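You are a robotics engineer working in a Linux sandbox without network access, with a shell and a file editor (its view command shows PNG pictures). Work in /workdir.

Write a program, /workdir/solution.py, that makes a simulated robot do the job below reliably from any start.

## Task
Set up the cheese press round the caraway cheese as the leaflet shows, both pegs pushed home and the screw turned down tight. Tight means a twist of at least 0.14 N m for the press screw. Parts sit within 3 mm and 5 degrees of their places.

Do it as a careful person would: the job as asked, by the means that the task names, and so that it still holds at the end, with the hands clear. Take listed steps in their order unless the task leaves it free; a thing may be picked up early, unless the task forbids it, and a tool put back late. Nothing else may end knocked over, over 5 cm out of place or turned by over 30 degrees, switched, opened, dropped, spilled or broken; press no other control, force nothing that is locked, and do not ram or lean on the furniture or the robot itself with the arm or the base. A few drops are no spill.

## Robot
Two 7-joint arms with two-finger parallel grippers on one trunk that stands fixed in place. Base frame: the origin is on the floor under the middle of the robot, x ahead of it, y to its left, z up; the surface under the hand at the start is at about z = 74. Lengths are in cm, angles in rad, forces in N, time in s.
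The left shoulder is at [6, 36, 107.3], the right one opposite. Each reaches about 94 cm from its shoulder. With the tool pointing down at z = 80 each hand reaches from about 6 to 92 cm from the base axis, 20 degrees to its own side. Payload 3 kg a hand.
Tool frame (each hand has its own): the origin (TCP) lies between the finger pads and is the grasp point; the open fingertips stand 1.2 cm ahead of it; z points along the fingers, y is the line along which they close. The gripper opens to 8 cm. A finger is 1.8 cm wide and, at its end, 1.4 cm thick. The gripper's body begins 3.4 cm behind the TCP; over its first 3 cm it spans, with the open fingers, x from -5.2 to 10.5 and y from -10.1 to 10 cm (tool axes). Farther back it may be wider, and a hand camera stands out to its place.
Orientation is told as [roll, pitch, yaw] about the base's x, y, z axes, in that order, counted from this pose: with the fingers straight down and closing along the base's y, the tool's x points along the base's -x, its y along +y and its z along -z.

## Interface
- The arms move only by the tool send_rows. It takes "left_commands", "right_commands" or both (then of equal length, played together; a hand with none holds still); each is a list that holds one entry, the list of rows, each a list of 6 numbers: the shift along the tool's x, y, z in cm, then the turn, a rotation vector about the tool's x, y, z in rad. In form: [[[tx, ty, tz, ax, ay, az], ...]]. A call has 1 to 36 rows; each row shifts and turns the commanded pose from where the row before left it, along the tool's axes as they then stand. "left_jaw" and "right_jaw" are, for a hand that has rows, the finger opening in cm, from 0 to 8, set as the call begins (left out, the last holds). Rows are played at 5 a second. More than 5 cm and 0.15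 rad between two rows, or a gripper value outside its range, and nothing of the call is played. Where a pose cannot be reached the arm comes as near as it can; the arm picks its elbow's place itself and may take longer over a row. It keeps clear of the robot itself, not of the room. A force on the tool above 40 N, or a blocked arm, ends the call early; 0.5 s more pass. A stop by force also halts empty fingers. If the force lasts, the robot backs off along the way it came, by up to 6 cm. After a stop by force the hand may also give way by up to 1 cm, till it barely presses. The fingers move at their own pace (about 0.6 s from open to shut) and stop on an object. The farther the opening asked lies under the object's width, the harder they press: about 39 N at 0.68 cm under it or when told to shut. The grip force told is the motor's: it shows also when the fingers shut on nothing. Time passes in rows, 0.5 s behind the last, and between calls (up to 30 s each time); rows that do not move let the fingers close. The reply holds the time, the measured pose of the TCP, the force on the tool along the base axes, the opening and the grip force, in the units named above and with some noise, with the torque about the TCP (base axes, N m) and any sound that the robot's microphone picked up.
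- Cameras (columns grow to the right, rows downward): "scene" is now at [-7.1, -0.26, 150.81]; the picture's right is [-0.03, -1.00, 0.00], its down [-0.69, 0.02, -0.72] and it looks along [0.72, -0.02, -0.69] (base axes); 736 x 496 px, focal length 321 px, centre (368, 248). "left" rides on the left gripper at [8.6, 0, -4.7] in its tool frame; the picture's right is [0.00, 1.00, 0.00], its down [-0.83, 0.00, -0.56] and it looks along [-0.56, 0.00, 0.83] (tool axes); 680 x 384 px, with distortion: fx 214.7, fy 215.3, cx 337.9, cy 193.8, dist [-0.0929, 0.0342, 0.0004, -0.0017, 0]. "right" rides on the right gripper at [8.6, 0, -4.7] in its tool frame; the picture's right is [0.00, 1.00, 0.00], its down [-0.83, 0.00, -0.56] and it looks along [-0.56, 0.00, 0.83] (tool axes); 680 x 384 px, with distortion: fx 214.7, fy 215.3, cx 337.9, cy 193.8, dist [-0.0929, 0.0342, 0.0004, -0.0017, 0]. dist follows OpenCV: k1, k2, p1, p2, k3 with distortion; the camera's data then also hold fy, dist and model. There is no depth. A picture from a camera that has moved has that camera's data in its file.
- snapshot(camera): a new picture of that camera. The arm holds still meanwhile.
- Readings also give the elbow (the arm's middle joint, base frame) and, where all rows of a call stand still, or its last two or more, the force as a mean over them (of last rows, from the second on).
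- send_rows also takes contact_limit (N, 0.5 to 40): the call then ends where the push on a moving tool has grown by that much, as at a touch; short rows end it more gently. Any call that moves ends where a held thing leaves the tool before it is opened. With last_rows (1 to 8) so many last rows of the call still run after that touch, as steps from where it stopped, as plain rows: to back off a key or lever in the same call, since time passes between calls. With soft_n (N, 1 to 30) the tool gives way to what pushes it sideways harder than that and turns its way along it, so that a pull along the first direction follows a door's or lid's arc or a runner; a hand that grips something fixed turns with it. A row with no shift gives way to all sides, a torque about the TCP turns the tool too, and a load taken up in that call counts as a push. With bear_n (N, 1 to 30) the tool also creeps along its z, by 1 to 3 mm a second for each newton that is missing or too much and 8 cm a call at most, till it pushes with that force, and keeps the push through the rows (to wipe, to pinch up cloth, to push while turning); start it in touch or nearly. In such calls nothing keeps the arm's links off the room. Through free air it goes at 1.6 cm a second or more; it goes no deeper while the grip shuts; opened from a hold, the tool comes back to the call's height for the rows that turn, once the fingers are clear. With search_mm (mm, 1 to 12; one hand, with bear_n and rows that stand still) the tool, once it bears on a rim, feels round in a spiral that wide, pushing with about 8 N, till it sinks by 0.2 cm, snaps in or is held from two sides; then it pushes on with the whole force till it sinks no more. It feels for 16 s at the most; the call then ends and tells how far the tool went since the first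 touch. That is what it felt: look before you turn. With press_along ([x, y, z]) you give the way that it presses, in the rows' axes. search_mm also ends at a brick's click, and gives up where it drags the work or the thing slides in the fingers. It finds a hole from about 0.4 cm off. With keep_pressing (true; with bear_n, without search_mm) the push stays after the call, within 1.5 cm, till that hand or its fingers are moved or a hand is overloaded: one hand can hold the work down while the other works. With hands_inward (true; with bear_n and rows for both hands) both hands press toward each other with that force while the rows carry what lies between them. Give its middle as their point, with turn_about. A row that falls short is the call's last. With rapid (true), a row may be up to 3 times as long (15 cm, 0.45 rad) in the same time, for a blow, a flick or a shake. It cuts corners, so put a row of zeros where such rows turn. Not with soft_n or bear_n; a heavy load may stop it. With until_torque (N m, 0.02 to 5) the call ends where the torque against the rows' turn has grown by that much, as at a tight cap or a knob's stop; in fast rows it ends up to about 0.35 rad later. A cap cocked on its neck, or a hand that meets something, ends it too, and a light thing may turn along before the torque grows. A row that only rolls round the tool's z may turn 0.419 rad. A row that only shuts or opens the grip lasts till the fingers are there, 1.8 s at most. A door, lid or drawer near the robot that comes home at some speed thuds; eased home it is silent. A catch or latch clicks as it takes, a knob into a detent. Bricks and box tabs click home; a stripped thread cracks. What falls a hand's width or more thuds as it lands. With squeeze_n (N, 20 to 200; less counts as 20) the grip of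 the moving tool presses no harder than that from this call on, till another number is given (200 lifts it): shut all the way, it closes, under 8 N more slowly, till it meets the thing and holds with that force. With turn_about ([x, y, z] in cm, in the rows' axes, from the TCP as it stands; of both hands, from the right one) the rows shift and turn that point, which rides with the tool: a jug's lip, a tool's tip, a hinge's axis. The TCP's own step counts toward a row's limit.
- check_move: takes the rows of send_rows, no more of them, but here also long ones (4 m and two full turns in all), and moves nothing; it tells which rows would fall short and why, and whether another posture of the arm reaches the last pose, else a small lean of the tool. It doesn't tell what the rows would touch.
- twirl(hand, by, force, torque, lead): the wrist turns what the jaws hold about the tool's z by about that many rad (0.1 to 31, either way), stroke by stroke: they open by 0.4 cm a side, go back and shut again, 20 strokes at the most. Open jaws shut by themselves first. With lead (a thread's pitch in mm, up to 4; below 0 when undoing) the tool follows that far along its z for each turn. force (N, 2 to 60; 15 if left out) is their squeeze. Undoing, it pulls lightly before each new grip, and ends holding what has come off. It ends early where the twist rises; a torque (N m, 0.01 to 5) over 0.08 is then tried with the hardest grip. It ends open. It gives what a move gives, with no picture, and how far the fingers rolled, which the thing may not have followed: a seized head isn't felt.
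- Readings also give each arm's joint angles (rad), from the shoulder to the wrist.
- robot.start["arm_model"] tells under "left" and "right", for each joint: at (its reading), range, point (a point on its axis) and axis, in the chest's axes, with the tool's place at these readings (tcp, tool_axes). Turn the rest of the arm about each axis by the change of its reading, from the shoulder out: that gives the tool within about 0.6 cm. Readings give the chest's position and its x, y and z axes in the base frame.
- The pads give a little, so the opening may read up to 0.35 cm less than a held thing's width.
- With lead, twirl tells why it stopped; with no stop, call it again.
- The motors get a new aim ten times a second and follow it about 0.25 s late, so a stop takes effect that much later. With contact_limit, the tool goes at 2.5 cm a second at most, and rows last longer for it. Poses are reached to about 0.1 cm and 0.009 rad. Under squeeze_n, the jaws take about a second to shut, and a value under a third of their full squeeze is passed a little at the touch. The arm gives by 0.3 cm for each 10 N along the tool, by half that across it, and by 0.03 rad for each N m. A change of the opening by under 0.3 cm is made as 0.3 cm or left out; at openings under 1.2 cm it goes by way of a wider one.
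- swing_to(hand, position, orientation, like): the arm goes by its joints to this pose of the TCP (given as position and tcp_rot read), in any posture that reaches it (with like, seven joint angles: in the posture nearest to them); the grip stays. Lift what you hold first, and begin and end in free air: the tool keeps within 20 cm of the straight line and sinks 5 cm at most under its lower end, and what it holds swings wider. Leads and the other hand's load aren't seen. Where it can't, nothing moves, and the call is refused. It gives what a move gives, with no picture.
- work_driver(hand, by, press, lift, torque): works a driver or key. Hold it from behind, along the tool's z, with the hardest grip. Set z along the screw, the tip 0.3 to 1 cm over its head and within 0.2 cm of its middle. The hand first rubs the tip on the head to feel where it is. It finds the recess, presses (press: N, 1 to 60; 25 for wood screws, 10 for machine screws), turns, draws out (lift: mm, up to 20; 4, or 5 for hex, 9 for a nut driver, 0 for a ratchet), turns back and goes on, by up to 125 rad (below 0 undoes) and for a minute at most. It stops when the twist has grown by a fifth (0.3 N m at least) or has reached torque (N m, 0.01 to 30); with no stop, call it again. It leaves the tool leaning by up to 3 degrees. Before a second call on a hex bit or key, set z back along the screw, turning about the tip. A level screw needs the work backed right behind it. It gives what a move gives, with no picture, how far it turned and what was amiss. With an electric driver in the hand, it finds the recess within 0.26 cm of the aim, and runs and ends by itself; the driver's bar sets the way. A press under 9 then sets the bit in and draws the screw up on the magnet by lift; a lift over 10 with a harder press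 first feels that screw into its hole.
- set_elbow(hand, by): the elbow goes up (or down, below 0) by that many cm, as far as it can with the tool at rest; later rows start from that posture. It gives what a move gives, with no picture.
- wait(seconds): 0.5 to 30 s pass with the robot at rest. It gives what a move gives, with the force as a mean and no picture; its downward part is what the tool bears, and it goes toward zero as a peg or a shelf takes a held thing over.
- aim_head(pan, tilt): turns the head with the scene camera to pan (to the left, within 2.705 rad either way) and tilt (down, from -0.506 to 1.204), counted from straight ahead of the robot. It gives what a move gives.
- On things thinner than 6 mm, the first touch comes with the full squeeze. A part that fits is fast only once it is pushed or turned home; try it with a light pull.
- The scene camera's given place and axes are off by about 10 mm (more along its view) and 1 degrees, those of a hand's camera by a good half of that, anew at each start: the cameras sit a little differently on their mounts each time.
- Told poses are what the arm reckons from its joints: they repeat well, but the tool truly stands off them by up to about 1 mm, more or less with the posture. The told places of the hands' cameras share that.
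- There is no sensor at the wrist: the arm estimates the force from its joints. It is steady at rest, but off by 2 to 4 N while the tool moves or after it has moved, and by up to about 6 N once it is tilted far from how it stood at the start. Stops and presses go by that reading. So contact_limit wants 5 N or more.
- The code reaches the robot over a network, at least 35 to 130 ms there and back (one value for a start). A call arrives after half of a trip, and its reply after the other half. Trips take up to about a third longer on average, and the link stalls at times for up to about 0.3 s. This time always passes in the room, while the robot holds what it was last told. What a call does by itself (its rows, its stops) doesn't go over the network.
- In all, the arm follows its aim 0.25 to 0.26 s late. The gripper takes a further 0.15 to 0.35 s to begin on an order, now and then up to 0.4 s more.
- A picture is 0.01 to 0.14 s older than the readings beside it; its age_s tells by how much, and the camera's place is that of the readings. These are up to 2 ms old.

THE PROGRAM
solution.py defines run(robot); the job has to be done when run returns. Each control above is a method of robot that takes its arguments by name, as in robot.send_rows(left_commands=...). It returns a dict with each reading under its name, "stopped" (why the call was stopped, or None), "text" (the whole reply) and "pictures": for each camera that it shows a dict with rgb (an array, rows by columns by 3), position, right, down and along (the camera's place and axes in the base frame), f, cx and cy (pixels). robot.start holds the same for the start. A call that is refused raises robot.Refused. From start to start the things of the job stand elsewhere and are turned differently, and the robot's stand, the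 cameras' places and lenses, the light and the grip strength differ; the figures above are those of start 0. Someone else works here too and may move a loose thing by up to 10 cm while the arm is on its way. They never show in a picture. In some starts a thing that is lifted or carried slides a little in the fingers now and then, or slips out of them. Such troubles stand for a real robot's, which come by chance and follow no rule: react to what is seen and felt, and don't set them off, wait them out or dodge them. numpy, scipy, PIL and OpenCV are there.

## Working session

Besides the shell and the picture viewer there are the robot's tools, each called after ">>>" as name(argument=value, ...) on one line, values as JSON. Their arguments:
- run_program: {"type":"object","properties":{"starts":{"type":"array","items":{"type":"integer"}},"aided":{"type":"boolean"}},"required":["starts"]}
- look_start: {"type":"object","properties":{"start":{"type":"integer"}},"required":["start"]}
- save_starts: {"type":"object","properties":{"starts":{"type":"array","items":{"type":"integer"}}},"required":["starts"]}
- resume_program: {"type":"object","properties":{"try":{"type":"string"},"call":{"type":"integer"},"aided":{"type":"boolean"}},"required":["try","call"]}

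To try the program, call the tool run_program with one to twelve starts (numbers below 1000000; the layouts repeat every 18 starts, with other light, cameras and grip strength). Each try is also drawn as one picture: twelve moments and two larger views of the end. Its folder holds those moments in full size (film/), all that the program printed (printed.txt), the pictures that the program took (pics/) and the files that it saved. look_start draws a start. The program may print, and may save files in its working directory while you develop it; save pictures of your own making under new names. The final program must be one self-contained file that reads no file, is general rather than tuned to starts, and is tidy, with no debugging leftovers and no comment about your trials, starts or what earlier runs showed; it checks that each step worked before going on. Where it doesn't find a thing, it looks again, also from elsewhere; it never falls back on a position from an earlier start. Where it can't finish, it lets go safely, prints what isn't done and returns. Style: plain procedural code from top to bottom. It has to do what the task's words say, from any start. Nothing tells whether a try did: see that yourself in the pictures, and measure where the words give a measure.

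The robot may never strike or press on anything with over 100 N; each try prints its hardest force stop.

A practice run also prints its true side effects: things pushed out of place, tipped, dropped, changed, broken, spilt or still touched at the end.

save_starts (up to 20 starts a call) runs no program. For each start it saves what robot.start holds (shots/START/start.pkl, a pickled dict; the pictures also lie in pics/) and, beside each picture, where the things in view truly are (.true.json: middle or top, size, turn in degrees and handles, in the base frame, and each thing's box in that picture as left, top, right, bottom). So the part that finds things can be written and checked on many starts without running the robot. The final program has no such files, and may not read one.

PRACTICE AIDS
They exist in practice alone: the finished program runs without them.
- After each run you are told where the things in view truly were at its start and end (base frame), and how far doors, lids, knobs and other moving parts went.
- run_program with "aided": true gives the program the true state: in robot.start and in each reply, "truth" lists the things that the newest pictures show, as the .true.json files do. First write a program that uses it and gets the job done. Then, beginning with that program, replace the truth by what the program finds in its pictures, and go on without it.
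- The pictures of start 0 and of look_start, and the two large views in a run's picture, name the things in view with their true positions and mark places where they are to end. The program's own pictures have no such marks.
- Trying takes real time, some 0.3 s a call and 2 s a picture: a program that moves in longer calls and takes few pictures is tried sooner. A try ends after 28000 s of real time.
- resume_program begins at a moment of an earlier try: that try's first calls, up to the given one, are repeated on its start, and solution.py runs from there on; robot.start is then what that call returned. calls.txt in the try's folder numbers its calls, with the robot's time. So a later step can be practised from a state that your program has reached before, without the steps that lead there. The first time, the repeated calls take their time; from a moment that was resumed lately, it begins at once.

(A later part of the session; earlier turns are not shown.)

```bash
cd /workdir && cat src/30_* src/35_*
```

```text
# ---------------------------------------------------------------- pictures and edges


def make_view(hand, picture):
    image = cv2.GaussianBlur(picture["rgb"].astype(np.float32), (0, 0), 0.7)
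    return Record(hand=hand, tool=tool(hand), fingers=fingers_at(tool(hand), opening(hand)), image=image,
                  focal=np.array([picture["f"], picture["fy"]]), centre=np.array([picture["cx"], picture["cy"]]),
                  dist=picture["dist"], colours=None)


def camera(view):
    return view.tool @ arms.mount[view.hand]


def project(view, points):
    """Pixels of points given in the camera's own frame."""
    x, y = np.clip(points[:, :2] / np.maximum(points[:, 2:], 1e-3), -4, 4).T
    k1, k2, p1, p2, k3 = view.dist
    r2 = x * x + y * y
    gain = 1 + r2 * (k1 + r2 * (k2 + r2 * k3))
    return view.centre + view.focal * np.c_[x * gain + 2 * p1 * x * y + p2 * (r2 + 2 * x * x),
                                            y * gain + p1 * (r2 + 2 * y * y) + 2 * p2 * x * y]


def in_picture(view, pixels):
    return np.all((pixels > 3) & (pixels < np.array(view.image.shape[1::-1]) - 4), axis=1)


def hidden(eye, points, bodies, slack):
    """Which points lie behind or inside one of the bodies, each a (shape, pose) shrunk by slack."""
    covered = np.zeros(len(points), bool)
    for shape, T in bodies:
        local = place(inv(T), points)
        rays = place(inv(T), eye) - local
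        nearest = np.clip(((shape.middle - local) * rays).sum(1) / (rays * rays).sum(1), 0, 1)
        near = np.flatnonzero(norm(local + nearest[:, None] * rays - shape.middle, axis=1) < shape.radius - slack)
        for planes in shape.planes if len(near) else ():
            depth = local[near] @ planes[:, :3].T + planes[:, 3] + slack
            rate = rays[near] @ planes[:, :3].T + 1e-9
            enter = np.where(rate < 0, -depth / rate, 0).max(1, initial=0)
            leave = np.where(rate > 0, -depth / rate, 1).min(1, initial=1)
            covered[near] |= enter < leave
    return covered


def in_sight(view, points, bodies):
    """Which points are in the picture with neither the fingers nor one of the bodies before them."""
    T = camera(view)
    local = place(inv(T), points)
    seen = in_picture(view, project(view, local)) & (local[:, 2] > 2)
    seen[seen] = ~(hidden(T[:3, 3], points[seen], bodies, 0.04) | hidden(T[:3, 3], points[seen], view.fingers, -0.15))
    return seen


def sample(image, pixels):
    pixels = pixels.astype(np.float32)
    return cv2.remap(image, pixels[..., 0], pixels[..., 1], cv2.INTER_LINEAR, borderMode=cv2.BORDER_REPLICATE)


def match_edges(view, shape, T, others, sweep, reach):
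    """Pair the visible edge samples with edges in the picture: shifted by up to sweep pixels as a whole,
    and then by up to reach pixels each."""
    to_camera = inv(camera(view)) @ T
    sight = unit(inv(to_camera)[:3, 3] - shape.points)
    f1, f2 = (shape.n1 * sight).sum(1), (shape.n2 * sight).sum(1)
    index = np.flatnonzero(np.where(shape.sharp, np.maximum(f1, f2) > 0.3, f1 * f2 < 0))
    index = index[in_sight(view, place(T, shape.points[index]), [(shape, T), *others])]
    if len(index) < 5:
        return None
    points = shape.points[index]
    pixels = project(view, place(to_camera, points))
    along = project(view, place(to_camera, points + shape.along[index])) - pixels
    length = np.minimum(norm(along, axis=1), 4)
    along = unit(along)
    normals = along[:, ::-1] * [1, -1]

    offsets = np.arange(-sweep - reach - 1.5, sweep + reach + 1.6, 0.5)
    line = pixels[:, None] + offsets[:, None] * normals[:, None]
    profile = sum(sample(view.image, line + k * along[:, None]) for k in (-1, 0, 1)) / 3
    slope = norm(profile[:, 2:] - profile[:, :-2], axis=2)
    rows, offsets = np.arange(len(points)), offsets[1:-1]

    shifts = np.mgrid[-sweep:sweep + 1, -sweep:sweep + 1].reshape(2, -1).T
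    shifts = shifts[norm(shifts, axis=1) <= sweep]
    votes = np.sqrt(slope)[rows, np.round(2 * (shifts @ normals.T - offsets[0])).astype(int)] @ length
    expected = normals @ shifts[np.argmax(votes * (1 - 0.1 * norm(shifts, axis=1) / (sweep + 1)))]

    away = (offsets[1:-1] - expected[:, None]) / reach
    peak = (slope[:, 1:-1] >= slope[:, :-2]) & (slope[:, 1:-1] >= slope[:, 2:]) & (np.abs(away) <= 1)
    merit = peak * np.sqrt(slope[:, 1:-1]) * np.exp(-0.8 * away ** 2)
    best = merit.argmax(1) + 1
    before, top, after = slope[rows, best - 1], slope[rows, best], slope[rows, best + 1]
    offset = offsets[best] + 0.25 * np.clip((before - after) / np.minimum(before - 2 * top + after, -1e-6), -2, 2)
    return Record(view=view, points=points, normals=normals, found=pixels + offset[:, None] * normals, offset=offset,
                  length=length, strength=np.clip((top - 3) / 12, 0, 1) * (merit.max(1) > 0),
                  blur=np.maximum(1, 14 / place(to_camera, points)[:, 2]))


def rates_about(T, points, rates):
    """From the rates at which measures change as their points shift: those for shifts and turns of the frame T."""
    own = rates @ T[:3, :3]
    return np.c_[own, np.cross(place(inv(T), points), own)]


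def agreed(match):
    """How many pixels of the matched edges lie where they should."""
    return match.length @ (match.strength * np.exp(-0.5 * (match.offset / match.blur) ** 2))


def fit_pose(shape, T, views, others, spread, stages, centre=None, mounts=()):
    """The pose near T that suits the edges in the views. The cameras' mounts, if given, are turned about the TCPs to suit.

    The spread tells how far the pose may be off along and about the axes of centre, a frame that rides on the shape."""
    centre = frame(shape.middle) if centre is None else centre
    prior = [T @ centre, *(inv(mounts[hand]) for hand in mounts)]
    stiffness = np.r_[np.asarray(spread, float), np.tile(MOUNT_SPREAD, len(mounts))] ** -2.0
    for sweep, reach in stages:
        matches = [m for m in (match_edges(v, shape, T, others, sweep, reach) for v in views) if m]
        for scale in (sweep + reach, reach, reach / 2, reach / 3):
            now = [T @ centre, *(inv(arms.mount[hand]) for hand in mounts)]
            H = np.diag(stiffness)
            g = stiffness * np.concatenate([untwist(inv(a) @ b) for a, b in zip(prior, now)])
            for m in matches:
                to_camera = inv(camera(m.view)) @ T
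                local = place(to_camera, m.points)
                pixels = project(m.view, local)
                misfit = ((pixels - m.found) * m.normals).sum(1)
                rate = np.array([((project(m.view, local + 1e-3 * e) - pixels) * m.normals).sum(1)
                                 for e in (X, Y, Z)]).T / 1e-3
                J = np.hstack([rates_about(to_camera @ centre, local, rate)]
                              + [rates_about(U, local, rate) * (hand == m.view.hand) for hand, U in zip(mounts, now[1:])])
                weight = 0.05 * m.strength * m.length / (1 + (misfit / scale) ** 2)
                H += J.T @ (J * weight[:, None])
                g += J.T @ (weight * misfit)
            step = -np.linalg.solve(H, g).reshape(-1, 6)
            T = T @ centre @ twist(step[0]) @ inv(centre)
            for hand, d in zip(mounts, step[1:]):
                arms.mount[hand] = inv(twist(d)) @ arms.mount[hand]
    return twist(untwist(T))


def fit_near(shape, T, view, others, spread, centre):
    """Fit a shape that is close to the camera, and judge it by its edges."""
    T = fit_pose(shape, T, [view], others, spread, [(10, 4), (3, 4), (0, 2)], centre)
    match = match_edges(view, shape, T, others, 0, 4)
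    return Record(pose=T, support=agreed(match) / match.length.sum() if match else 0.0)


# ---------------------------------------------------------------- colours and the search for parts

SURE = 0.5


def tones(rgb):
    return np.log(np.asarray(rgb, np.float32) + 8) @ np.array([[20, 0, 0.8], [-20, -20, 0.8], [0, 20, 0.8]], np.float32)


def colours(view):
    """For each pixel, how surely it is wood, white or red, and whether it is clear of the fingers."""
    if view.colours is None:
        pixels = tones(view.image * arms.balance[view.hand])
        apart = np.dstack([np.min([((pixels - t) ** 2).sum(2) for t in tones(group)], axis=0) for group in PALETTE])
        share = np.exp(apart.min(2, keepdims=True) - apart)
        view.colours = np.dstack([share[..., :3] / share.sum(2, keepdims=True), np.ones_like(share[..., 0])])
        for shape, T in view.fingers:
            outline = cv2.convexHull(project(view, place(inv(camera(view)) @ T, shape.corners)).astype(np.int32))
            cv2.fillConvexPoly(view.colours, outline, (0, 0, 0, 0))
    return view.colours


def colour_field(views, low, high):
    """For each cell of the space between low and high, the share of the views that see each colour there."""
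    cells = np.mgrid[tuple(slice(a, b, CELL) for a, b in zip(low, high))].astype(np.float32)
    points = cells.reshape(3, -1).T
    total = np.zeros((len(points), 4), np.float32)
    for view in views:
        local = place(inv(camera(view)), points)
        pixels = project(view, local)
        seen = np.flatnonzero(in_picture(view, pixels) & (local[:, 2] > 2))
        u, v = (pixels[seen] + 0.5).astype(int).T
        total[seen] += colours(view)[v, u] * (30 / norm(local[seen], axis=1, keepdims=True)) ** 4
    share = total[:, :3] / (total[:, 3:] + 0.03)
    return Record(low=np.array(low), points=points, share=share, size=cells.shape[1:])


def solid(bodies):
    """The bodies but for the fixtures, whose holes and hollows are not modelled."""
    return [body for body in bodies if body[0] is not FIXTURES]


def guesses(kind, field, others, count):
    """Poses at which the kind's shape fills a patch of its colour, found by random search and hill climbing."""
    share = field.share[:, kind.colour] ** 2
    unclaimed, seeds = share.copy(), np.flatnonzero(share > 0.1)
    unclaimed[seeds[within(field.points[seeds], solid(others), 0.15)]] = 0
    chance = unclaimed[seeds] ** 2 * within(field.points[seeds] - 1.8 * Z, others, 0)
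    if not chance.any():
        return []
    random = np.random.default_rng(1)

    def read(values, probes, R, t, beyond):
        cells = (t[:, None] + (probes - kind.middle) @ R.transpose(0, 2, 1) - field.low) / CELL
        return map_coordinates(values.reshape(field.size), cells.reshape(-1, 3).T, order=1,
                               mode=beyond).reshape(len(t), -1)

    def score(R, t):
        sideways = (1 - (R[:, 2] @ kind.outward.T) ** 2) ** 2
        return (read(unclaimed, kind.core, R, t, "constant").mean(1)
                - 0.7 * np.average(read(share, kind.halo, R, t, "nearest"), 1, sideways))

    def shaken(R, spread):
        return Rotation.from_rotvec(random.normal(size=(len(R), 3)) * spread).as_matrix() @ R

    rests = np.array([rest[:3, :3] for rest in kind.rests])
    R = shaken(rests[random.integers(len(rests), size=10000)], [0, 0, 9])
    core = (kind.core - kind.middle) @ R.transpose(0, 2, 1)
    low_points = core[np.arange(len(R)), (core[..., 2] + 1.5 * random.normal(size=core.shape[:2])).argmin(1)]
    t = field.points[random.choice(seeds, len(R), p=chance / chance.sum())] - low_points
    order = np.argsort(-score(R, t))
    best = order[np.sort(np.unique(np.round(t[order] / 1.5), axis=0, return_index=True)[1])][:150]
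    R, t = R[best], t[best]
    value = score(R, t)
    for stride in np.geomspace(0.9, 0.1, 120):
        new_R = shaken(R, stride / kind.shape.radius * np.array([kind.sway, kind.sway, 1.5]))
        new_t = t + stride * random.normal(size=t.shape) * 0.6
        new_value = score(new_R, new_t)
        better = new_value > value
        R[better], t[better], value[better] = new_R[better], new_t[better], new_value[better]
    found = []
    for i in np.argsort(-value):
        T = frame(t[i], R[i]) @ frame(-kind.middle)
        crowded = sum(norm(place(U, kind.middle) - t[i]) < 4 for U in found) >= 3
        if value[i] > 0.4 * value.max() and not crowded and all(apart(kind, T, U) > 1.2 for U in found):
            found.append(T)
    return found[:count]


def apart(kind, T, U):
    """How far the corners of a part lie apart at two poses, at most."""
    corners = kind.shape.corners
    return min(norm(place(T @ S, corners) - place(U, corners), axis=1).max() for S in kind.turns)


def evidence(kind, T, views, others):
    """How many pixels of a part's edges the views should show and the share that they do show,
    how much of the part is in sight, and how its colour suits."""
    borne_out = seen = coloured = bare = 0.0
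    core = place(T, kind.core)
    for view in views:
        match = match_edges(view, kind.shape, T, others, 0, 2.5)
        inside = core[in_sight(view, core, others)]
        if match and len(inside):
            u, v = (project(view, place(inv(camera(view)), inside)) + 0.5).astype(int).T
            seen, bare = seen + match.length.sum(), bare + len(inside) / len(core) / len(views)
            borne_out += agreed(match)
            coloured += match.length.sum() * colours(view)[v, u, kind.colour].mean()
    return Record(seen=seen, bare=bare, edges=borne_out / max(seen, 1), colour=coloured / max(seen, 1))


def support(kind, T, views, others):
    """How well the views bear out a part at this pose, from 0 to 1."""
    found, overlap = evidence(kind, T, views, others), within(place(T, kind.core), solid(others), 0).mean()
    return found.edges * found.colour * min(found.bare / 0.5, 1) * np.clip(2.2 - 3.5 * overlap, 0, 1)


def nearest_views(views, point, count=6):
    return sorted(views, key=lambda view: norm(camera(view)[:3, 3] - point))[:count]


def tried(kind, T, views, others):
    near = nearest_views(views, place(T, kind.middle))
    T = fit_pose(kind.shape, T, near, others, kind.spread, [(6, 3), (2, 3), (0, 2)])
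    return Record(pose=T, support=support(kind, T, near, others))


def refitted(kind, T, views, others):
    """Fit a part whose pose is nearly known, and judge it by its edges alone."""
    T = fit_pose(kind.shape, T, views, others, 0.15 * kind.spread, [(5, 3), (1, 3), (0, 2)])
    return Record(pose=T, support=evidence(kind, T, views, others).edges)


def best_of(results):
    return max(results, key=lambda result: result.support, default=Record(pose=None, support=0.0))


def levelled(kind, T):
    """The pose turned about the part's middle into the nearest way that it can lie."""
    middle, ups = place(T, kind.middle), [(T @ S @ inv(rest))[:3, 2] for rest in kind.rests for S in kind.turns]
    up = max(ups, key=lambda up: up[2])
    return frame(middle) @ turn(unit(np.cross(up, Z)), angle_between(up, Z)) @ frame(-middle) @ T


def polished(kind, T, views, others):
    """Fit from this pose, and from those that are easily taken for it, till nothing better turns up."""
    best, before = tried(kind, T, views, others), -1
    while best.support > before + 0.03:
        before = best.support
        starts = [best.pose @ like for like in kind.likes] + [shift(z=z) @ best.pose for z in (-1.3, -0.6, 0.6)]
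        if apart(kind, level := levelled(kind, best.pose), best.pose) > 0.3:
            starts += [shift(z=z) @ level for z in (-0.5, 0, 0.7, 1.4)]
        best = best_of([best] + [tried(kind, T, views, others) for T in starts])
    return best


def search(kind, field, views, others):
    """The best supported pose of a part of this kind. Patches that turn out to be something else are passed over."""
    best, passed = best_of([]), []
    for _ in range(3):
        poses = guesses(kind, field, others + passed, 7)
        found = sorted((tried(kind, T, views, others) for T in poses), key=lambda result: -result.support)
        best = best_of([best] + [polished(kind, result.pose, views, others) for result in found[:3]
                                 if result.support > 0.6 * found[0].support])
        if best.support > SURE:
            break
        passed += [(kind.shape, T) for T in poses]
    return best
```

```bash
cd /workdir && cat src/40_* src/45_* src/50_*
```

```text
# ---------------------------------------------------------------- arms


def call(control, **arguments):
    try:
        reply = getattr(arms.robot, control)(**arguments)
    except arms.robot.Refused as refusal:
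        raise Mishap(f"{control} was refused: {refusal}") from refusal
    if "left_position" in reply:
        arms.reading = reply
    return reply


def tool(hand):
    rotation = Rotation.from_euler("xyz", arms.reading[hand + "_tcp_rot"]).as_matrix()
    return frame(arms.reading[hand + "_position"], rotation) @ DOWN


def opening(hand):
    return arms.reading[hand + "_width"]


def wrist_axes(hand, position, pointing):
    """The two directions across the tool: in the arm's plane, and out of it."""
    outward = unit(np.cross(pointing, np.cross(Z, position - FLANGE * pointing - SHOULDER[hand])))
    return outward, np.cross(pointing, outward)


def posed(hand, position, pointing, spin):
    """The tool pose whose wrist stands turned by spin from the arm's plane."""
    outward, across = wrist_axes(hand, position, pointing)
    x = np.sin(spin) * across - np.cos(spin) * outward
    return frame(position, np.c_[x, np.cross(pointing, x), pointing])


def spin_of(hand, T):
    outward, across = wrist_axes(hand, T[..., :3, 3], T[..., :3, 2])
    spin = np.arctan2(dot(T[..., :3, 0], across), -dot(T[..., :3, 0], outward))
    return MID_SPIN[hand] + wrap(spin - MID_SPIN[hand])


def posture(hand, T):
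    """For one pose or many, with the elbow up: the stretch that the arm has left, the forearm's roll,
    and by how much that roll adds to the wrist's spin."""
    position, pointing = T[..., :3, 3], T[..., :3, 2]
    outward, across = wrist_axes(hand, position, pointing)
    offset = outward
    for _ in range(3):
        wrist = position - FLANGE * pointing - WRIST_OFFSET * offset - SHOULDER[hand]
        span, level = norm(wrist, axis=-1, keepdims=True), unit(wrist * [1, 1, 0])
        bend = np.arccos(np.clip((span ** 2 + FOREARM ** 2 - UPPER_ARM ** 2) / (2 * span * FOREARM), -1, 1))
        pitch = np.arcsin(wrist[..., 2:] / span) - bend - FOREARM_CRANK
        hinge = unit(np.cross(pointing, np.cos(pitch) * level + np.sin(pitch) * Z))
        offset = np.cross(hinge, pointing)
    return (UPPER_ARM + FOREARM - span[..., 0], np.arccos(np.clip(dot(hinge, np.cross(level, Z)), -1, 1)),
            np.arctan2(dot(offset, across), dot(offset, outward)))


def stretch_left(hand, T):
    return posture(hand, T)[0]


def reach_margin(hand, T):
    """Room to the arm's limits, for one pose or many: cm of stretch, or tenths of a radian at the wrist."""
    (stretch, forearm_roll, added), spin = posture(hand, T), spin_of(hand, T) - MID_SPIN[hand]
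    wrist = [2.45 - forearm_roll, HALF_SPIN - abs(spin), HALF_SPIN - abs(spin + added)]
    return np.min([stretch, MOST_FOLD - stretch, *10 * np.array(wrist)], axis=0)


def within_reach(hand, T):
    while stretch_left(hand, T) < 1.0:
        T = frame(0.5 * unit(SHOULDER[hand] - T[:3, 3])) @ T
    return T


def path(hand, a, b, step):
    """Poses from a (left out) to b, turning the way that the wrist allows."""
    spins = spin_of(hand, a), spin_of(hand, b)

    def at(t):
        blend = a + t * (b - a)
        return posed(hand, blend[:3, 3], unit(blend[:3, 2]), spins[0] + t * (spins[1] - spins[0]))

    swing = max(norm(untwist(inv(at(t)) @ at(t + 0.1))[3:]) for t in np.arange(10) / 10)
    count = max(1, int(np.ceil(max(norm(b[:3, 3] - a[:3, 3]) / step, 10 * swing / 0.13))))
    return [at((i + 1) / count) for i in range(count)]


def rows_through(poses):
    return [untwist(inv(a) @ b).tolist() for a, b in zip(poses, poses[1:])]


def send(hand, rows, jaw=None, **options):
    if jaw is not None:
        options[hand + "_jaw"] = float(np.clip(jaw, 0, 8))
    for first in range(0, len(rows), 36):
        reply = call("send_rows", **{hand + "_commands": [rows[first:first + 36]]}, **options)
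        if reply["stopped"]:
            break
    return reply


def move(hand, *goals, step=3.0, **options):
    """Go in straight lines through the goals. True if nothing stopped the hand."""
    poses = [tool(hand)]
    for goal in goals:
        poses += path(hand, poses[-1], goal, step)
    return not send(hand, rows_through(poses), **options)["stopped"]


def go(hand, *goals, **options):
    if not move(hand, *goals, **options):
        raise Mishap(f"the {hand} hand was stopped: {arms.reading['stopped']}")
    if norm(tool(hand)[:3, 3] - goals[-1][:3, 3]) > 0.7:
        raise Mishap(f"the {hand} hand fell short")


def set_jaws(hand, width, **options):
    send(hand, [[0.0] * 6] * 2, width, **options)


# ---------------------------------------------------------------- choosing grips

STAND_OFF, LIFT = 6.0, 4 * Z
world = Record(bench=None, base=None, things=[], steps=[], hold=None)


def body(thing):
    return thing.kind.shape, thing.pose


def bodies(but=None):
    known = [body(thing) for thing in world.things if thing is not but and thing.pose is not None]
    return [(shape, world.bench) for shape in (BOARD, FIXTURES, TABLE)] + known


def press_parts(but=None):
    return [world.base] + [step.thing for step in world.steps if step.begun and step.thing is not but]


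def make_stop(thing, grips, pose, way_out, variants=PLAIN):
    """A pose at which the part is to be taken or left, with the cost of each hand, grip and variant there."""
    turns, skews, extras = map(np.array, zip(*[(S @ spin, *rest) for S in thing.kind.turns for spin, *rest in variants]))
    tools = pose @ turns @ np.array([grip.pose for grip in grips])[:, None] @ skews
    lowest = (tools[..., 2, :3] @ np.array([grip.outline.T for grip in grips])).min(2) + tools[..., 2, 3]
    tilt = np.arccos(np.clip(-tools[..., 2, 2], -1, 1))
    passed = (tools, tools @ shift(z=-STAND_OFF), frame(way_out) @ tools)
    reach = np.array([np.min([reach_margin(hand, T) for T in passed], axis=0) for hand in HANDS])
    possible = (reach > 0.5) & (tilt < 1.4) & (lowest > place(world.bench, -1.1 * Z)[2])
    aside = np.array([abs(tools[..., 1, 3] - SHOULDER[hand][1]) for hand in HANDS])
    cost = tilt ** 2 + 1 / np.maximum(reach, 0.5) + 0.005 * aside + extras
    return Record(way_out=way_out, tools=tools, checked=np.zeros(tilt.shape, bool), cost=np.where(possible, cost, np.inf))


def room_for(thing, T, width, way_out):
    """How near the hand comes to other things on its ways to and from T."""
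    room, standing = 1.0, bodies(thing)
    for U in [T @ shift(z=-back) for back in (0, 2, 4, STAND_OFF)] + [frame(way_out * k) @ T for k in (0.4, 1)]:
        if room > 0.1:
            room = min(gap(fingers_at(U, width), standing, room), gap([(PALM, U)], standing) - 0.3)
    return room


def out_of_sight(thing, grip, T):
    """The share of the held part that other things hide from the camera, with the tool at T."""
    return hidden(place(T, MOUNT[:3, 3]), place(T @ inv(grip.pose), thing.kind.core), bodies(thing), -0.3).mean()


def best_carry(thing, grips, own_cost, start, end):
    """The cheapest way to take the part at one stop and leave it at another."""
    while True:
        total = own_cost + start.cost.min(2) + end.cost.min(2)
        h, g = np.unravel_index(total.argmin(), total.shape)
        chosen = [(stop, stop.cost[h, g].argmin()) for stop in (start, end)]
        unchecked = [(stop, v) for stop, v in chosen if not stop.checked[g, v]]
        if np.isinf(total[h, g]) or not unchecked:
            take, leave = (stop.tools[g, v] for stop, v in chosen)
            return Record(cost=total[h, g], hand=HANDS[h], grip=grips[g], take=inv(thing.pose) @ take,
                          goal=leave @ inv(grips[g].pose), way_out=end.way_out)
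        for stop, v in unchecked:
            room = room_for(thing, stop.tools[g, v], grips[g].width + PLAYS[-1], stop.way_out)
            unseen = out_of_sight(thing, grips[g], frame(stop.way_out) @ stop.tools[g, v])
            stop.cost[:, g, v] += 0.1 / room + 3 * unseen if room > 0.1 else np.inf
            stop.checked[g, v] = True


def free_spot(thing):
    """A spot on the table, before the work board, where the part can be put down."""
    spots = [place(world.bench, (-24, y, -1.2)) for y in (-8, 4, -20, 16)]
    return max(spots, key=lambda p: min(14, *(norm(T[:2, 3] - p[:2]) for _, T in bodies(thing))))


def rest_stops(thing, grips):
    """The ways to lay the part on the free spot."""
    spot, stops = free_spot(thing), []
    for rest, yaw in product(thing.kind.steady, np.arange(12) * np.pi / 6):
        T = turn(Z, yaw) @ rest @ frame(-thing.kind.middle)
        stops.append(make_stop(thing, grips, frame(spot - Z * place(T, thing.kind.shape.corners)[:, 2].min()) @ T, 2 * Z))
    return stops


def blindness(grip):
    """The cost of a poor view of the part's lower end, which has to be aimed."""
    eye = grip.pose @ MOUNT
    if angle_between(-eye[:3, 3], eye[:3, 2]) > 0.68:
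        return 4.0
    return 0.04 / max(np.sin(angle_between(eye[:3, 3], Z)) ** 4, 0.01)


def plan_carry(thing, way_up, goal, way_out):
    """The first carry on the cheapest way to the goal: straight there, or by way of one or two rests on the table."""
    grips = thing.kind.grips
    plain = np.array([grip.cost + sum(np.exp(-norm(grip.pose - T)) for T in thing.failed) for grip in grips])
    aimed = plain + [blindness(grip) for grip in grips]
    start = make_stop(thing, grips, thing.pose, way_up, thing.kind.takings)
    end = make_stop(thing, grips, goal, way_out, thing.kind.leavings)
    routes = [[best_carry(thing, grips, aimed, start, end)]]
    if routes[0][0].cost > 3.3:
        legs = [(rest, best_carry(thing, grips, plain, start, rest), best_carry(thing, grips, aimed, rest, end))
                for rest in rest_stops(thing, grips)]
        routes += [[first, last] for _, first, last in legs]
        if all(np.isinf(carry.cost + route[0].cost) for route in routes for carry in route[-1:]):
            routes += [[first, best_carry(thing, grips, plain, a, b), last] for (a, first, _), (b, _, last)
                       in product(legs, legs) if np.isfinite(first.cost + last.cost)]
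    route = min(routes, key=lambda route: sum(carry.cost + 0.5 for carry in route))
    route[0].final, route[0].route = len(route) == 1, route
    return route[0] if all(np.isfinite(carry.cost) for carry in route) else None


# ---------------------------------------------------------------- getting about and looking

TABLE_TOP = 74.0
ROUND = [(-1.1, 0.5), (0, 0.25), (1.1, 0.5), (0, 0.9)]


def travel(hand, goal, jaw=None, hold=None):
    """Go up, across and down to the goal, as low as clears everything. The other hand is parked first."""
    other = HANDS[hand == "left"]
    if goal is not PARKED[hand] and norm(tool(other) - PARKED[other]) > 1:
        travel(other, PARKED[other])
    start, width, standing = tool(hand), max(opening(hand), jaw or 0), bodies(hold and hold.thing)

    def clear(T):
        return gap(hand_at(T, width) + ([(hold.thing.kind.shape, T @ hold.pose)] if hold else []), standing) >= 1.5

    for height in np.arange(min(start[2, 3], goal[2, 3]), TABLE_TOP + 45, 1.5):
        up, over = (T if T[2, 3] >= height else within_reach(hand, shift(z=height - T[2, 3]) @ T) for T in (start, goal))
        if all(clear(T) for T in [up, over, *path(hand, up, over, 2.0)]):
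            break
    if up is not start:
        go(hand, up, step=2.0)
    go(hand, over, jaw=jaw)
    if abs(arms.reading[hand + "_joint angles"][2]) > 0.5:
        call("set_elbow", hand=hand, by=30)
    if over is not goal:
        go(hand, goal, step=0.5, contact_limit=10)


def snapshot(hand):
    return make_view(hand, call("snapshot", camera=hand)["pictures"][hand])


def look(hand, target, ways, nearest=25):
    """Pictures of a point. Each way is an angle round it, counted from the arm's side, and a lean from straight above."""
    views = []
    for round_by, lean in ways:
        aim = frame(target) @ turn(Z, heading(target - SHOULDER[hand]) + round_by) @ turn(Y, -lean) @ DOWN
        for back in range(nearest, 45, 2):
            T = within_reach(hand, aim @ turn(Z, np.pi / 2) @ shift(z=-back) @ inv(MOUNT))
            if reach_margin(hand, T) > 0 and gap(hand_at(T, 8), bodies(), 3) >= 3:
                with suppress(Mishap):
                    travel(hand, T, jaw=8)
                views.append(snapshot(hand))
                break
    return views


def nearer_hand(point):
    return min(HANDS, key=lambda hand: norm(point - SHOULDER[hand]))


def mount_by_pads(views):
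    """Where a camera sits on its hand, by the look of the wide open fingers in the mean of its pictures."""
    view, fits = Record(**vars(views[0])), []
    view.image, view.tool, view.fingers = np.mean([view.image for view in views], axis=0), SAME, []
    for offset in sorted(product(np.arange(-2, 2.1, 0.5), repeat=3), key=norm):
        fits.append(fit_near(PADS, frame(offset), view, [], (0.5, 0.5, 0.5, 0.01, 0.01, 0.01), camera(view)))
        if fits[-1].support > 0.88:
            break
    return inv(best_of(fits).pose) @ camera(view)


def find_base(views):
    """The base, standing on the work board with its low step toward the robot. Also fits the cameras' mounts."""
    kind, board_top = KINDS["base"], TABLE_TOP + 1.2
    arms.mount = {hand: MOUNT for hand in HANDS}
    mounts = arms.mount = {hand: mount_by_pads([view for view in views if view.hand == hand]) for hand in HANDS}
    field = colour_field(views, (35, -45, board_top - 0.7), (95, 45, board_top + 6.3))
    found = []
    for guess in guesses(kind, field, [(TABLE, shift(65, 0, board_top + 0.8))], 7):
        middle, yaw = place(guess, kind.middle), np.arctan(np.tan(heading(guess[:3, 0])))
        for x, y in ((0, 0), (2, 0), (-2, 0), (0, 2), (0, -2)):
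            arms.mount = dict(mounts)
            T = shift(middle[0] + x, middle[1] + y, board_top) @ turn(Z, yaw) @ shift(*-kind.middle[:2])
            T = fit_pose(BASE, T, views, [(FIXTURES, T)], (2, 2, 0.5, 0.0005, 0.0005, 0.2),
                         [(14, 3), (8, 3), (3, 3), (0, 2), (0, 2)], mounts=mounts)
            found.append(Record(pose=T, mount=arms.mount, support=support(kind, T, views, [(FIXTURES, T)])))
            if found[-1].support < 0.2 or found[-1].support > 0.75:
                break
    best = best_of(found)
    if best.support < 0.3:
        return False
    arms.mount, world.bench, world.base.pose = best.mount, best.pose, best.pose
    return True


def balance_colours(views):
    for hand in HANDS:
        wood = place(world.base.pose, KINDS["base"].core)
        seen = [sample(view.image, project(view, place(inv(camera(view)), wood))[None])[0][in_sight(view, wood, [])]
                for view in views if view.hand == hand]
        arms.balance[hand] = BASE_COLOUR / np.median(np.vstack(seen), axis=0)
    for view in views:
        view.colours = None


def look_all_over():
    views = []
    for hand in HANDS:
        views += look(hand, place(world.bench, (-2, 0, 3)), ROUND[::-1])
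        views += look(hand, place(world.bench, (1, 24 * SIDE[hand], 3)), ROUND[:3], 27)
    return views


def find_loose_things(views):
    """Search the views for the leaflet, which leans away from the work board, and for all that is not in the press."""
    low = world.bench[:3, 3] + (-35, -52, -1.2)
    field, strip = colour_field(views, low, low + (57, 104, 16)), colour_field(views, low + 44 * X, low + (65, 104, 1.2))
    loose = [thing for thing in world.things if thing not in press_parts()]
    for thing in loose:
        thing.pose = None
    for thing in loose:
        result = search(thing.kind, strip if thing.name == "leaflet" else field, views, bodies())
        thing.pose, thing.sure = result.pose, result.support > SURE
        if thing.name == "leaflet" and result.pose is not None and result.pose[:3, 0] @ world.bench[:3, 0] < 0:
            thing.pose = result.pose @ turn(Z, np.pi)


def survey():
    """Find the base from afar, look all over the work board with both hands, and find the parts in those pictures."""
    views = []
    for hand in HANDS:
        go(hand, shift(z=3) @ tool(hand), PARKED[hand], jaw=8)
    for x, y in ((45, 12), (55, 22), (35, 4)):
        for hand in HANDS:
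            go(hand, shift(x, y * SIDE[hand], TABLE_TOP + 30) @ DOWN)
            views.append(snapshot(hand))
            go(hand, PARKED[hand])
        if find_base(views):
            break
    else:
        raise Stuck("the base of the press is not to be seen")
    views += look_all_over()
    if not find_base([view for view in views if norm(camera(view)[1, 3] - world.bench[1, 3]) < 20]):
        raise Stuck("the base of the press is not where it seemed to be")
    balance_colours(views)
    find_loose_things(views)


def find(thing):
    """Look for a part anew: round the place where it was last, and then all over the table."""
    places = [place(world.bench, (x, y, 2)) for x in (-20, 4) for y in (-30, 0, 30)]
    if thing.pose is not None:
        last = place(thing.pose, thing.kind.middle)
        places = [last, *sorted(places, key=lambda point: norm(point - last))]
    others = bodies(thing)
    for point in places:
        views = look(nearer_hand(point), point, ROUND)
        field = colour_field(views, (*point[:2] - 20, world.bench[2, 3] - 1.2), (*point[:2] + 20, world.bench[2, 3] + 19))
        found = [search(thing.kind, field, views, others)]
        if thing.pose is not None:
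            found.append(polished(thing.kind, thing.pose, views, others))
        best = best_of(found)
        if best.support > 0.3 and norm(place(best.pose, thing.kind.middle) - point) > 5:
            point = place(best.pose, thing.kind.middle)
            best = polished(thing.kind, best.pose, look(nearer_hand(point), point, ROUND), others)
        if best.support > 0.9 * SURE:
            if thing.pose is None or apart(thing.kind, best.pose, thing.pose) > 1:
                thing.failed = []
            thing.pose, thing.sure = best.pose, True
            return
    raise Mishap(f"the {thing.name} is not to be seen")
```

```bash
cd /workdir && cat src/60_* src/70_*
```

```text
# ---------------------------------------------------------------- handling a part

TOUCH = 6.0
HELD_SPREAD = (0.5, 0.05, 0.5, 0.02, 0.2, 0.02)
SLIDES = ([shift(x=a) for a in (-1, -0.4, 0.4, 1)] + [shift(z=a) for a in (-0.4, 0.4, 0.9)]
          + [turn(Y, a) for a in (-0.3, -0.12, 0.12, 0.3)] + [turn(axis, a) for axis in (X, Z) for a in (-0.1, 0.1)])


def widest_opening(thing, T, width):
    """The opening about a part that leaves the fingers most room."""
    rooms = [min(room_for(thing, T, width + play, 0 * Z), 0.3) for play in PLAYS]
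    return width + next(play for play, room in zip(PLAYS, rooms) if room > max(rooms) - 0.03)


def confirm(thing, hand):
    """Measure the part from where the hand is, and make sure that it is still in its place."""
    views, others = [snapshot(hand)], bodies(thing)
    T = fit_pose(thing.kind.shape, thing.pose, views, others, 0.15 * thing.kind.spread, [(6, 3), (2, 3), (0, 2)])
    needed = SURE if len(thing.failed) < 2 else 0.6 * SURE
    if support(thing.kind, T, views, others) < needed or apart(thing.kind, T, thing.pose) > 0.8:
        raise Mishap(f"the {thing.name} is not where it was")
    thing.pose = T


def approach(thing, carry):
    T = thing.pose @ carry.take
    travel(carry.hand, T @ shift(z=-STAND_OFF), widest_opening(thing, T, carry.grip.width))


def grasp(thing, carry):
    """Take the part as planned, from the end of the approach."""
    hand, width, T = carry.hand, carry.grip.width, thing.pose @ carry.take
    if not move(hand, T @ shift(z=-3.5), T, step=0.5, contact_limit=TOUCH):
        move(hand, T, step=0.25, contact_limit=TOUCH)  # the force reading can set off a stop by itself
    if norm(tool(hand)[:3, 3] - T[:3, 3]) > 0.35:
        raise Mishap(f"the fingers met something on their way to the {thing.name}")
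    set_jaws(hand, 0, squeeze_n=20 if thing.kind.colour == WHITE else 200)
    if abs(opening(hand) - width + 0.1) > 0.5:
        raise Mishap(f"the fingers did not close on the {thing.name}")
    world.hold = Record(hand=hand, thing=thing, pose=inv(carry.grip.pose), width=opening(hand))
    return world.hold


def still_held(hold):
    return opening(hold.hand) > hold.width - 0.7


def measure_hold(hold):
    """See how the part lies in the fingers. The result is the picture."""
    view, kind, others = snapshot(hold.hand), hold.thing.kind, bodies(hold.thing)
    if not still_held(hold):
        raise Mishap(f"the {hold.thing.name} slipped out")
    if evidence(kind, view.tool @ hold.pose, [view], others).seen < 20:
        return view

    def fitted(start):
        T = fit_pose(kind.shape, view.tool @ start, [view], others, HELD_SPREAD, [(6, 4), (2, 3), (0, 2)], centre=inv(start))
        return Record(pose=inv(view.tool) @ T, support=evidence(kind, T, [view], others).edges)

    best = fitted(hold.pose)
    while (other := best_of([fitted(slide @ best.pose) for slide in SLIDES])).support > best.support + 0.04:
        best = other
    if best.support < 0.8 * SURE:
        raise Mishap(f"the {hold.thing.name} can't be made out in the fingers")
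    hold.pose = best.pose
    return view


def drift(view, thing, T):
    """The small step from where the press is thought to be to where this picture shows it. The thing is at T."""
    press, others = joined([body(part) for part in press_parts(thing)]), [(FIXTURES, world.bench), (thing.kind.shape, T)]
    return fit_pose(press, SAME, [view], others, (0.08, 0.08, 0.08, 0.003, 0.003, 0.003), [(2, 3), (0, 2), (0, 2)])


def line_up(hold, goal, way_out):
    """Bring the part exactly before its goal. The result is the tool's pose with the part at the goal."""
    for _ in range(4):
        view = measure_hold(hold)
        T = drift(view, hold.thing, view.tool @ hold.pose) @ goal @ inv(hold.pose)
        ends = hold.thing.kind.shape.corners
        error = norm(place(frame(way_out) @ T @ hold.pose, ends) - place(view.tool @ hold.pose, ends), axis=1).max()
        if error < 0.3:
            break
        go(hold.hand, frame(way_out) @ T, step=0.5, contact_limit=10)
    return T


def push(hand, T, axis, force=TOUCH):
    """Go along the axis to the pose and a little beyond, till the part bears. The result is how far it stays short."""
    short = (tool(hand) - T)[:3, 3] @ axis
    move(hand, frame((short - 0.2) * axis) @ T, frame(-0.25 * axis) @ T, step=0.25, contact_limit=force)
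    return (tool(hand) - T)[:3, 3] @ axis


def insert(hold, goal, way_out):
    """Lower the held part into its seat, aiming anew and feeling for the hole where it catches."""
    hand, axis = hold.hand, unit(way_out)
    for attempt in range(4):
        T = line_up(hold, goal, way_out)
        short = push(hand, T, axis)
        if short > 0.25 and attempt and still_held(hold):
            send(hand, [[0.0] * 6] * 3, bear_n=10, search_mm=3, press_along=(-axis @ T[:3, :3]).tolist())
            T = frame((T - tool(hand))[:3, 3] @ axis * axis) @ tool(hand)
            short = push(hand, T, axis, 10)
        if not still_held(hold):
            raise Mishap(f"the {hold.thing.name} slipped out")
        if short <= 0.25:
            return
        go(hand, frame(way_out - short * axis) @ tool(hand), step=0.5)
    raise Mishap(f"the {hold.thing.name} does not go in")


def hole_of(post, bar, hold, axis):
    """Where the post's hole is, though the held peg may be pushing post and crossbar away along the axis."""
    view, hole = snapshot(hold.hand), place(post.pose, HOLE)
    pair, peg = joined([body(post), body(bar)]), (PEG, view.tool @ hold.pose)
    starts = [frame(y * np.cross(Z, axis) - x * axis) for x in np.arange(-0.4, 1.3, 0.2) for y in (-0.2, 0, 0.2)]
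    best = best_of([fit_near(pair, T, view, [peg], (0.15, 0.15, 0.04, 0.004, 0.015, 0.01), frame(hole)) for T in starts])
    if best.support < 0.8 * SURE:
        raise Mishap("the post can't be made out")
    return place(best.pose, hole)


def thread_peg(hold, goal, way_out, post, bar):
    """Slide the held peg over the crossbar into the post. The press would tip before a catch could be felt,
    so it is watched instead. A peg that is too low catches on the crossbar, and one too high later, on the post."""
    hand, axis, raised = hold.hand, unit(way_out), 0.0
    across = np.cross(Z, axis)
    for _ in range(5):
        T, hole = line_up(hold, goal, way_out), hole_of(post, bar, hold, axis)
        T = frame((hole - place(T, hold.pose[:3, 3])) @ across * across + raised * Z) @ T
        go(hand, frame(way_out) @ T, step=0.25)
        for short in (3.85, 3.3, 2.7, 2.1, 1.5):
            go(hand, frame(short * axis) @ T, step=0.25)
            if (hole - hole_of(post, bar, hold, axis)) @ axis > 0.3:
                raised += 0.15 if short > 3 else -0.1
                break
        else:
            go(hand, frame(-0.2 * axis) @ T, step=0.25)
            return
        go(hand, frame(way_out) @ T, step=0.25)
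    raise Mishap("the peg does not go in")


def release(hold):
    hand, thing, world.hold = hold.hand, hold.thing, None
    thing.pose = tool(hand) @ hold.pose
    set_jaws(hand, widest_opening(thing, tool(hand), hold.width + 0.1))
    move(hand, tool(hand) @ shift(z=-STAND_OFF), step=0.5, contact_limit=10)


# ---------------------------------------------------------------- the leaflet's steps

POINTING_BACK = turn(Y, -np.pi / 2)
# How far off, across and in angle, a part may be for a push to seat it. Nothing guides the cheese.
PUSHABLE = {"peg": (0.6, 0.25), "screw": (0.9, 0.5), "cheese": (0, 0)}


def make_steps():
    """Each step has a part, its seat in the base's frame, how deep it goes in, and the points that guide it."""
    def step(name, seat, depth, *guides):
        return Record(name=name, seat=seat, depth=depth, guides=guides, thing=None, begun=False)

    left, right = (step("post", shift(0, y, 2.7), 2.5) for y in (8, -8))
    bar = step("crossbar", shift(z=11.8), 3.7, (left, HOLE), (right, HOLE))
    return [step("cup", shift(-6.73, 0, 1.62), 0.5), step("drain board", shift(z=5.2), 0.8), left, right,
            step("cheese", shift(z=6.4), 0.2), step("pressing board", shift(z=9.8), 5.7, (left, HOLE), (right, HOLE)), bar,
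            step("peg", shift(2.6, 8, 14.05) @ POINTING_BACK, 4.4, (left, HOLE)),
            step("peg", shift(2.6, -8, 14.05) @ POINTING_BACK, 4.4, (right, HOLE)),
            step("screw", shift(z=12.2) @ turn(Z, np.pi / 2), 1.4, (bar, BORE))]


def seat_of(step):
    """Where the step's part belongs, given how the parts that guide it stand."""
    base = world.base.pose
    if not step.guides:
        return base @ step.seat
    errors = np.array([place(inv(base) @ guide.thing.pose, point) - place(guide.seat, point) for guide, point in step.guides])
    return base @ shift(*errors.mean(0)[:2]) @ turn(Z, (errors[-1, 0] - errors[0, 0]) / 16) @ step.seat


def misfit(step):
    """How the part lies off its seat: across the way in, along it, and in angle."""
    kind, T = step.thing.kind, inv(seat_of(step)) @ step.thing.pose
    offset = place(T, kind.shape.middle) - min((place(S, kind.shape.middle) for S in kind.turns),
                                               key=lambda p: norm(p - place(T, kind.shape.middle)))
    spin = 0 if step.name in ("cup", "peg", "screw") else min(angle_between((T @ S)[:3, 0], X) for S in kind.turns)
    return norm(offset[:2]), offset[2], max(spin, angle_between(T[:3, 2], Z))


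def seated(step):
    if step.thing is None or not step.thing.sure:
        return False
    across, along, angle = misfit(step)
    return (across < 0.25 and abs(along) < (0.2 if step.name == "peg" else 0.27)
            and angle < (0.15 if step.name == "screw" else 0.065))


def near_seat(step, most_across, most_angle):
    across, along, angle = misfit(step)
    return across < most_across and angle < most_angle and -0.5 < along < step.depth


def inspect(hand, steps):
    """Look at the press from three sides and measure anew its frame and the parts of these steps. The rest ride along."""
    in_seats = {step: inv(seat_of(step)) @ step.thing.pose for step in world.steps if step.begun}
    top = max(place(thing.pose, thing.kind.middle)[2] for thing in press_parts())
    target = np.r_[world.base.pose[:2, 3], top] - X
    ahead = heading(world.base.pose[:3, 0]) - heading(target - SHOULDER[hand])
    views = look(hand, target, [(ahead + a, lean) for a, lean in ((-0.8, 0.7), (0, 1.0), (0.8, 0.7))], 19)
    world.base.pose = refitted(world.base.kind, world.base.pose, views, bodies(world.base)).pose
    for step in world.steps:
        if step in steps or step.begun and step.name in ("post", "crossbar"):
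            thing, seat, others = step.thing, seat_of(step), bodies(step.thing)
            home = refitted(thing.kind, seat, views, others)
            starts = [thing.pose, *(seat @ shift(z=out) for out in np.arange(0.4, step.depth, 0.4))]
            other = best_of([refitted(thing.kind, T, views, others) for T in starts if home.support < 0.9])
            best = other if other.support > home.support + 0.08 else home
            thing.pose, thing.sure = best.pose, best.support > 0.9 * SURE
        elif step.begun:
            step.thing.pose = seat_of(step) @ in_seats[step]


def set_down(hold):
    """Lay a held part on the table."""
    hand, thing = hold.hand, hold.thing
    stops = rest_stops(thing, [Record(pose=inv(hold.pose), width=hold.width, outline=PALM.corners)])
    options = sorted((option for stop in stops for option in zip(stop.cost[HANDS.index(hand), 0], stop.tools[0])),
                     key=lambda option: option[0])
    roomy = (T for cost, T in options if np.isfinite(cost) and room_for(thing, T, hold.width + PLAYS[-1], 2 * Z) > 0.05)
    as_held = frame(free_spot(thing) + 13 * Z, tool(hand)[:3, :3])
    with suppress(Mishap):
        travel(hand, shift(z=2) @ next(roomy, as_held), hold=hold)
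    move(hand, shift(z=TABLE_TOP - tool(hand)[2, 3]) @ tool(hand), step=0.3, contact_limit=TOUCH)
    release(hold)


def recover():
    """After a mishap: put down what is held, and draw back."""
    hold, world.hold = world.hold, None
    call("wait", seconds=1.5)
    if hold and still_held(hold):
        set_down(hold)
    elif hold:
        hold.thing.pose = tool(hold.hand) @ hold.pose
    for hand in HANDS:
        if gap(hand_at(tool(hand), opening(hand)), bodies()) < 1.5:
            set_jaws(hand, max(opening(hand) + 0.6, 2))
            move(hand, tool(hand) @ shift(z=-4), step=0.5, contact_limit=10)


def plan(thing, way_up, goal, way_out):
    carry = plan_carry(thing, way_up, goal, way_out)
    if carry is None:
        raise Mishap(f"there is no way to grip the {thing.name}")
    return carry


def push_home(step):
    """Straighten a part that stands in its seat, and push it in. The result is the hand that did it."""
    thing, seat = step.thing, seat_of(step)
    along = max(misfit(step)[1], 0)
    thing.pose = seat @ shift(z=along)
    carry = plan(thing, 0 * Z, seat, 0 * Z)
    approach(thing, carry)
    seat = drift(snapshot(carry.hand), thing, thing.pose) @ seat
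    thing.pose = seat @ shift(z=along)
    hold = grasp(thing, carry)
    world.hold = None
    push(hold.hand, seat @ carry.take, seat[:3, 2])
    release(hold)
    return hold.hand


def nudge_peg(step):
    """Push a peg that is in its hole home, with the side of the shut fingers. The result is the hand that did it."""
    seat = seat_of(step)
    hand, out = nearer_hand(seat[:3, 3]), frame((misfit(step)[1] + 1.2) * seat[:3, 2])
    home = frame(place(seat, 6.8 * Z) + 0.3 * Z, world.base.pose[:3, :3]) @ DOWN
    travel(hand, shift(z=STAND_OFF) @ out @ home, 0)
    home = drift(snapshot(hand), step.thing, step.thing.pose) @ home
    go(hand, out @ home, step=0.5, contact_limit=10)
    go(hand, home, out @ home, step=0.2)
    return hand


def carry_over(step):
    """Take the step's part to its seat, or to a rest on the way there. The result is the hand that did it."""
    thing, seat = step.thing, seat_of(step)
    way_out = (step.depth + 0.7) * seat[:3, 2]
    way_up = way_out if near_seat(step, 1.5, 0.6) else LIFT
    carry = plan(thing, way_up, seat, way_out)
    thing.failed.append(carry.grip.pose)
    approach(thing, carry)
    confirm(thing, carry.hand)
    hold, step.begun = grasp(thing, carry), False
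    go(hold.hand, frame(way_up) @ tool(hold.hand), step=0.7)
    measure_hold(hold)
    travel(hold.hand, frame(carry.way_out) @ carry.goal @ inv(hold.pose), hold=hold)
    if step.name == "peg" and carry.final:
        bar = next(other.thing for other in world.steps if other.name == "crossbar")
        thread_peg(hold, carry.goal, way_out, step.guides[0][0].thing, bar)
    elif step.name == "screw" and carry.final:  # it drops the last bit: held in its thread, it would prise the frame
        insert(hold, shift(z=0.7) @ carry.goal, way_out - 0.7 * Z)
    else:
        insert(hold, carry.goal, carry.way_out)
    release(hold)
    thing.failed.pop()
    step.begun, thing.sure = carry.final, False
    return hold.hand


def advance(step):
    """Bring the step's part nearer to its seat. True if it is there."""
    thing = step.thing
    if not thing.sure and step.begun:
        inspect(nearer_hand(place(thing.pose, thing.kind.middle)), [step])
    if not thing.sure:
        find(thing)
    in_seat = near_seat(step, *PUSHABLE.get(step.name, (0.3, 0.15)))
    if in_seat and step.name == "screw":  # its thread takes at any angle, and from then on it must not be lifted
        step.seat = step.seat @ turn(Z, heading((inv(seat_of(step)) @ thing.pose)[:3, 0]))
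    across, along, _ = misfit(step)
    if seated(step) and {"cheese": across, "peg": along}.get(step.name, 0) < 0.11 + 0.04 * step.tries:
        return True
    for guide, _ in step.guides:
        if not near_seat(guide, 0.7, 0.2):
            complete(guide)
    hand = (carry_over if not in_seat else nudge_peg if step.name == "peg" else push_home)(step)
    if step.begun:
        step.tries += 1
        inspect(hand, [step])
    return False


def complete(step):
    """Do one step of the leaflet, unless it is done."""
    if step.thing is None:
        taken = [other.thing for other in world.steps]
        spare = [thing for thing in world.things if thing.name == step.name and thing not in taken]
        step.thing = max(spare, key=lambda thing: -np.inf if thing.pose is None else thing.pose[1, 3])
    mishaps, lost, step.tries = 0, False, 0
    for _ in range(11):
        try:
            if lost:
                lost = False
                find_loose_things(look_all_over())
            if advance(step):
                step.begun = True
                return
        except Mishap as mishap:
            print(f"{step.name}: {mishap}")
            mishaps += 1
            step.thing.sure, lost = False, mishaps % 3 == 0
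            recover()
    raise Stuck(f"the {step.name} could not be fitted")
```

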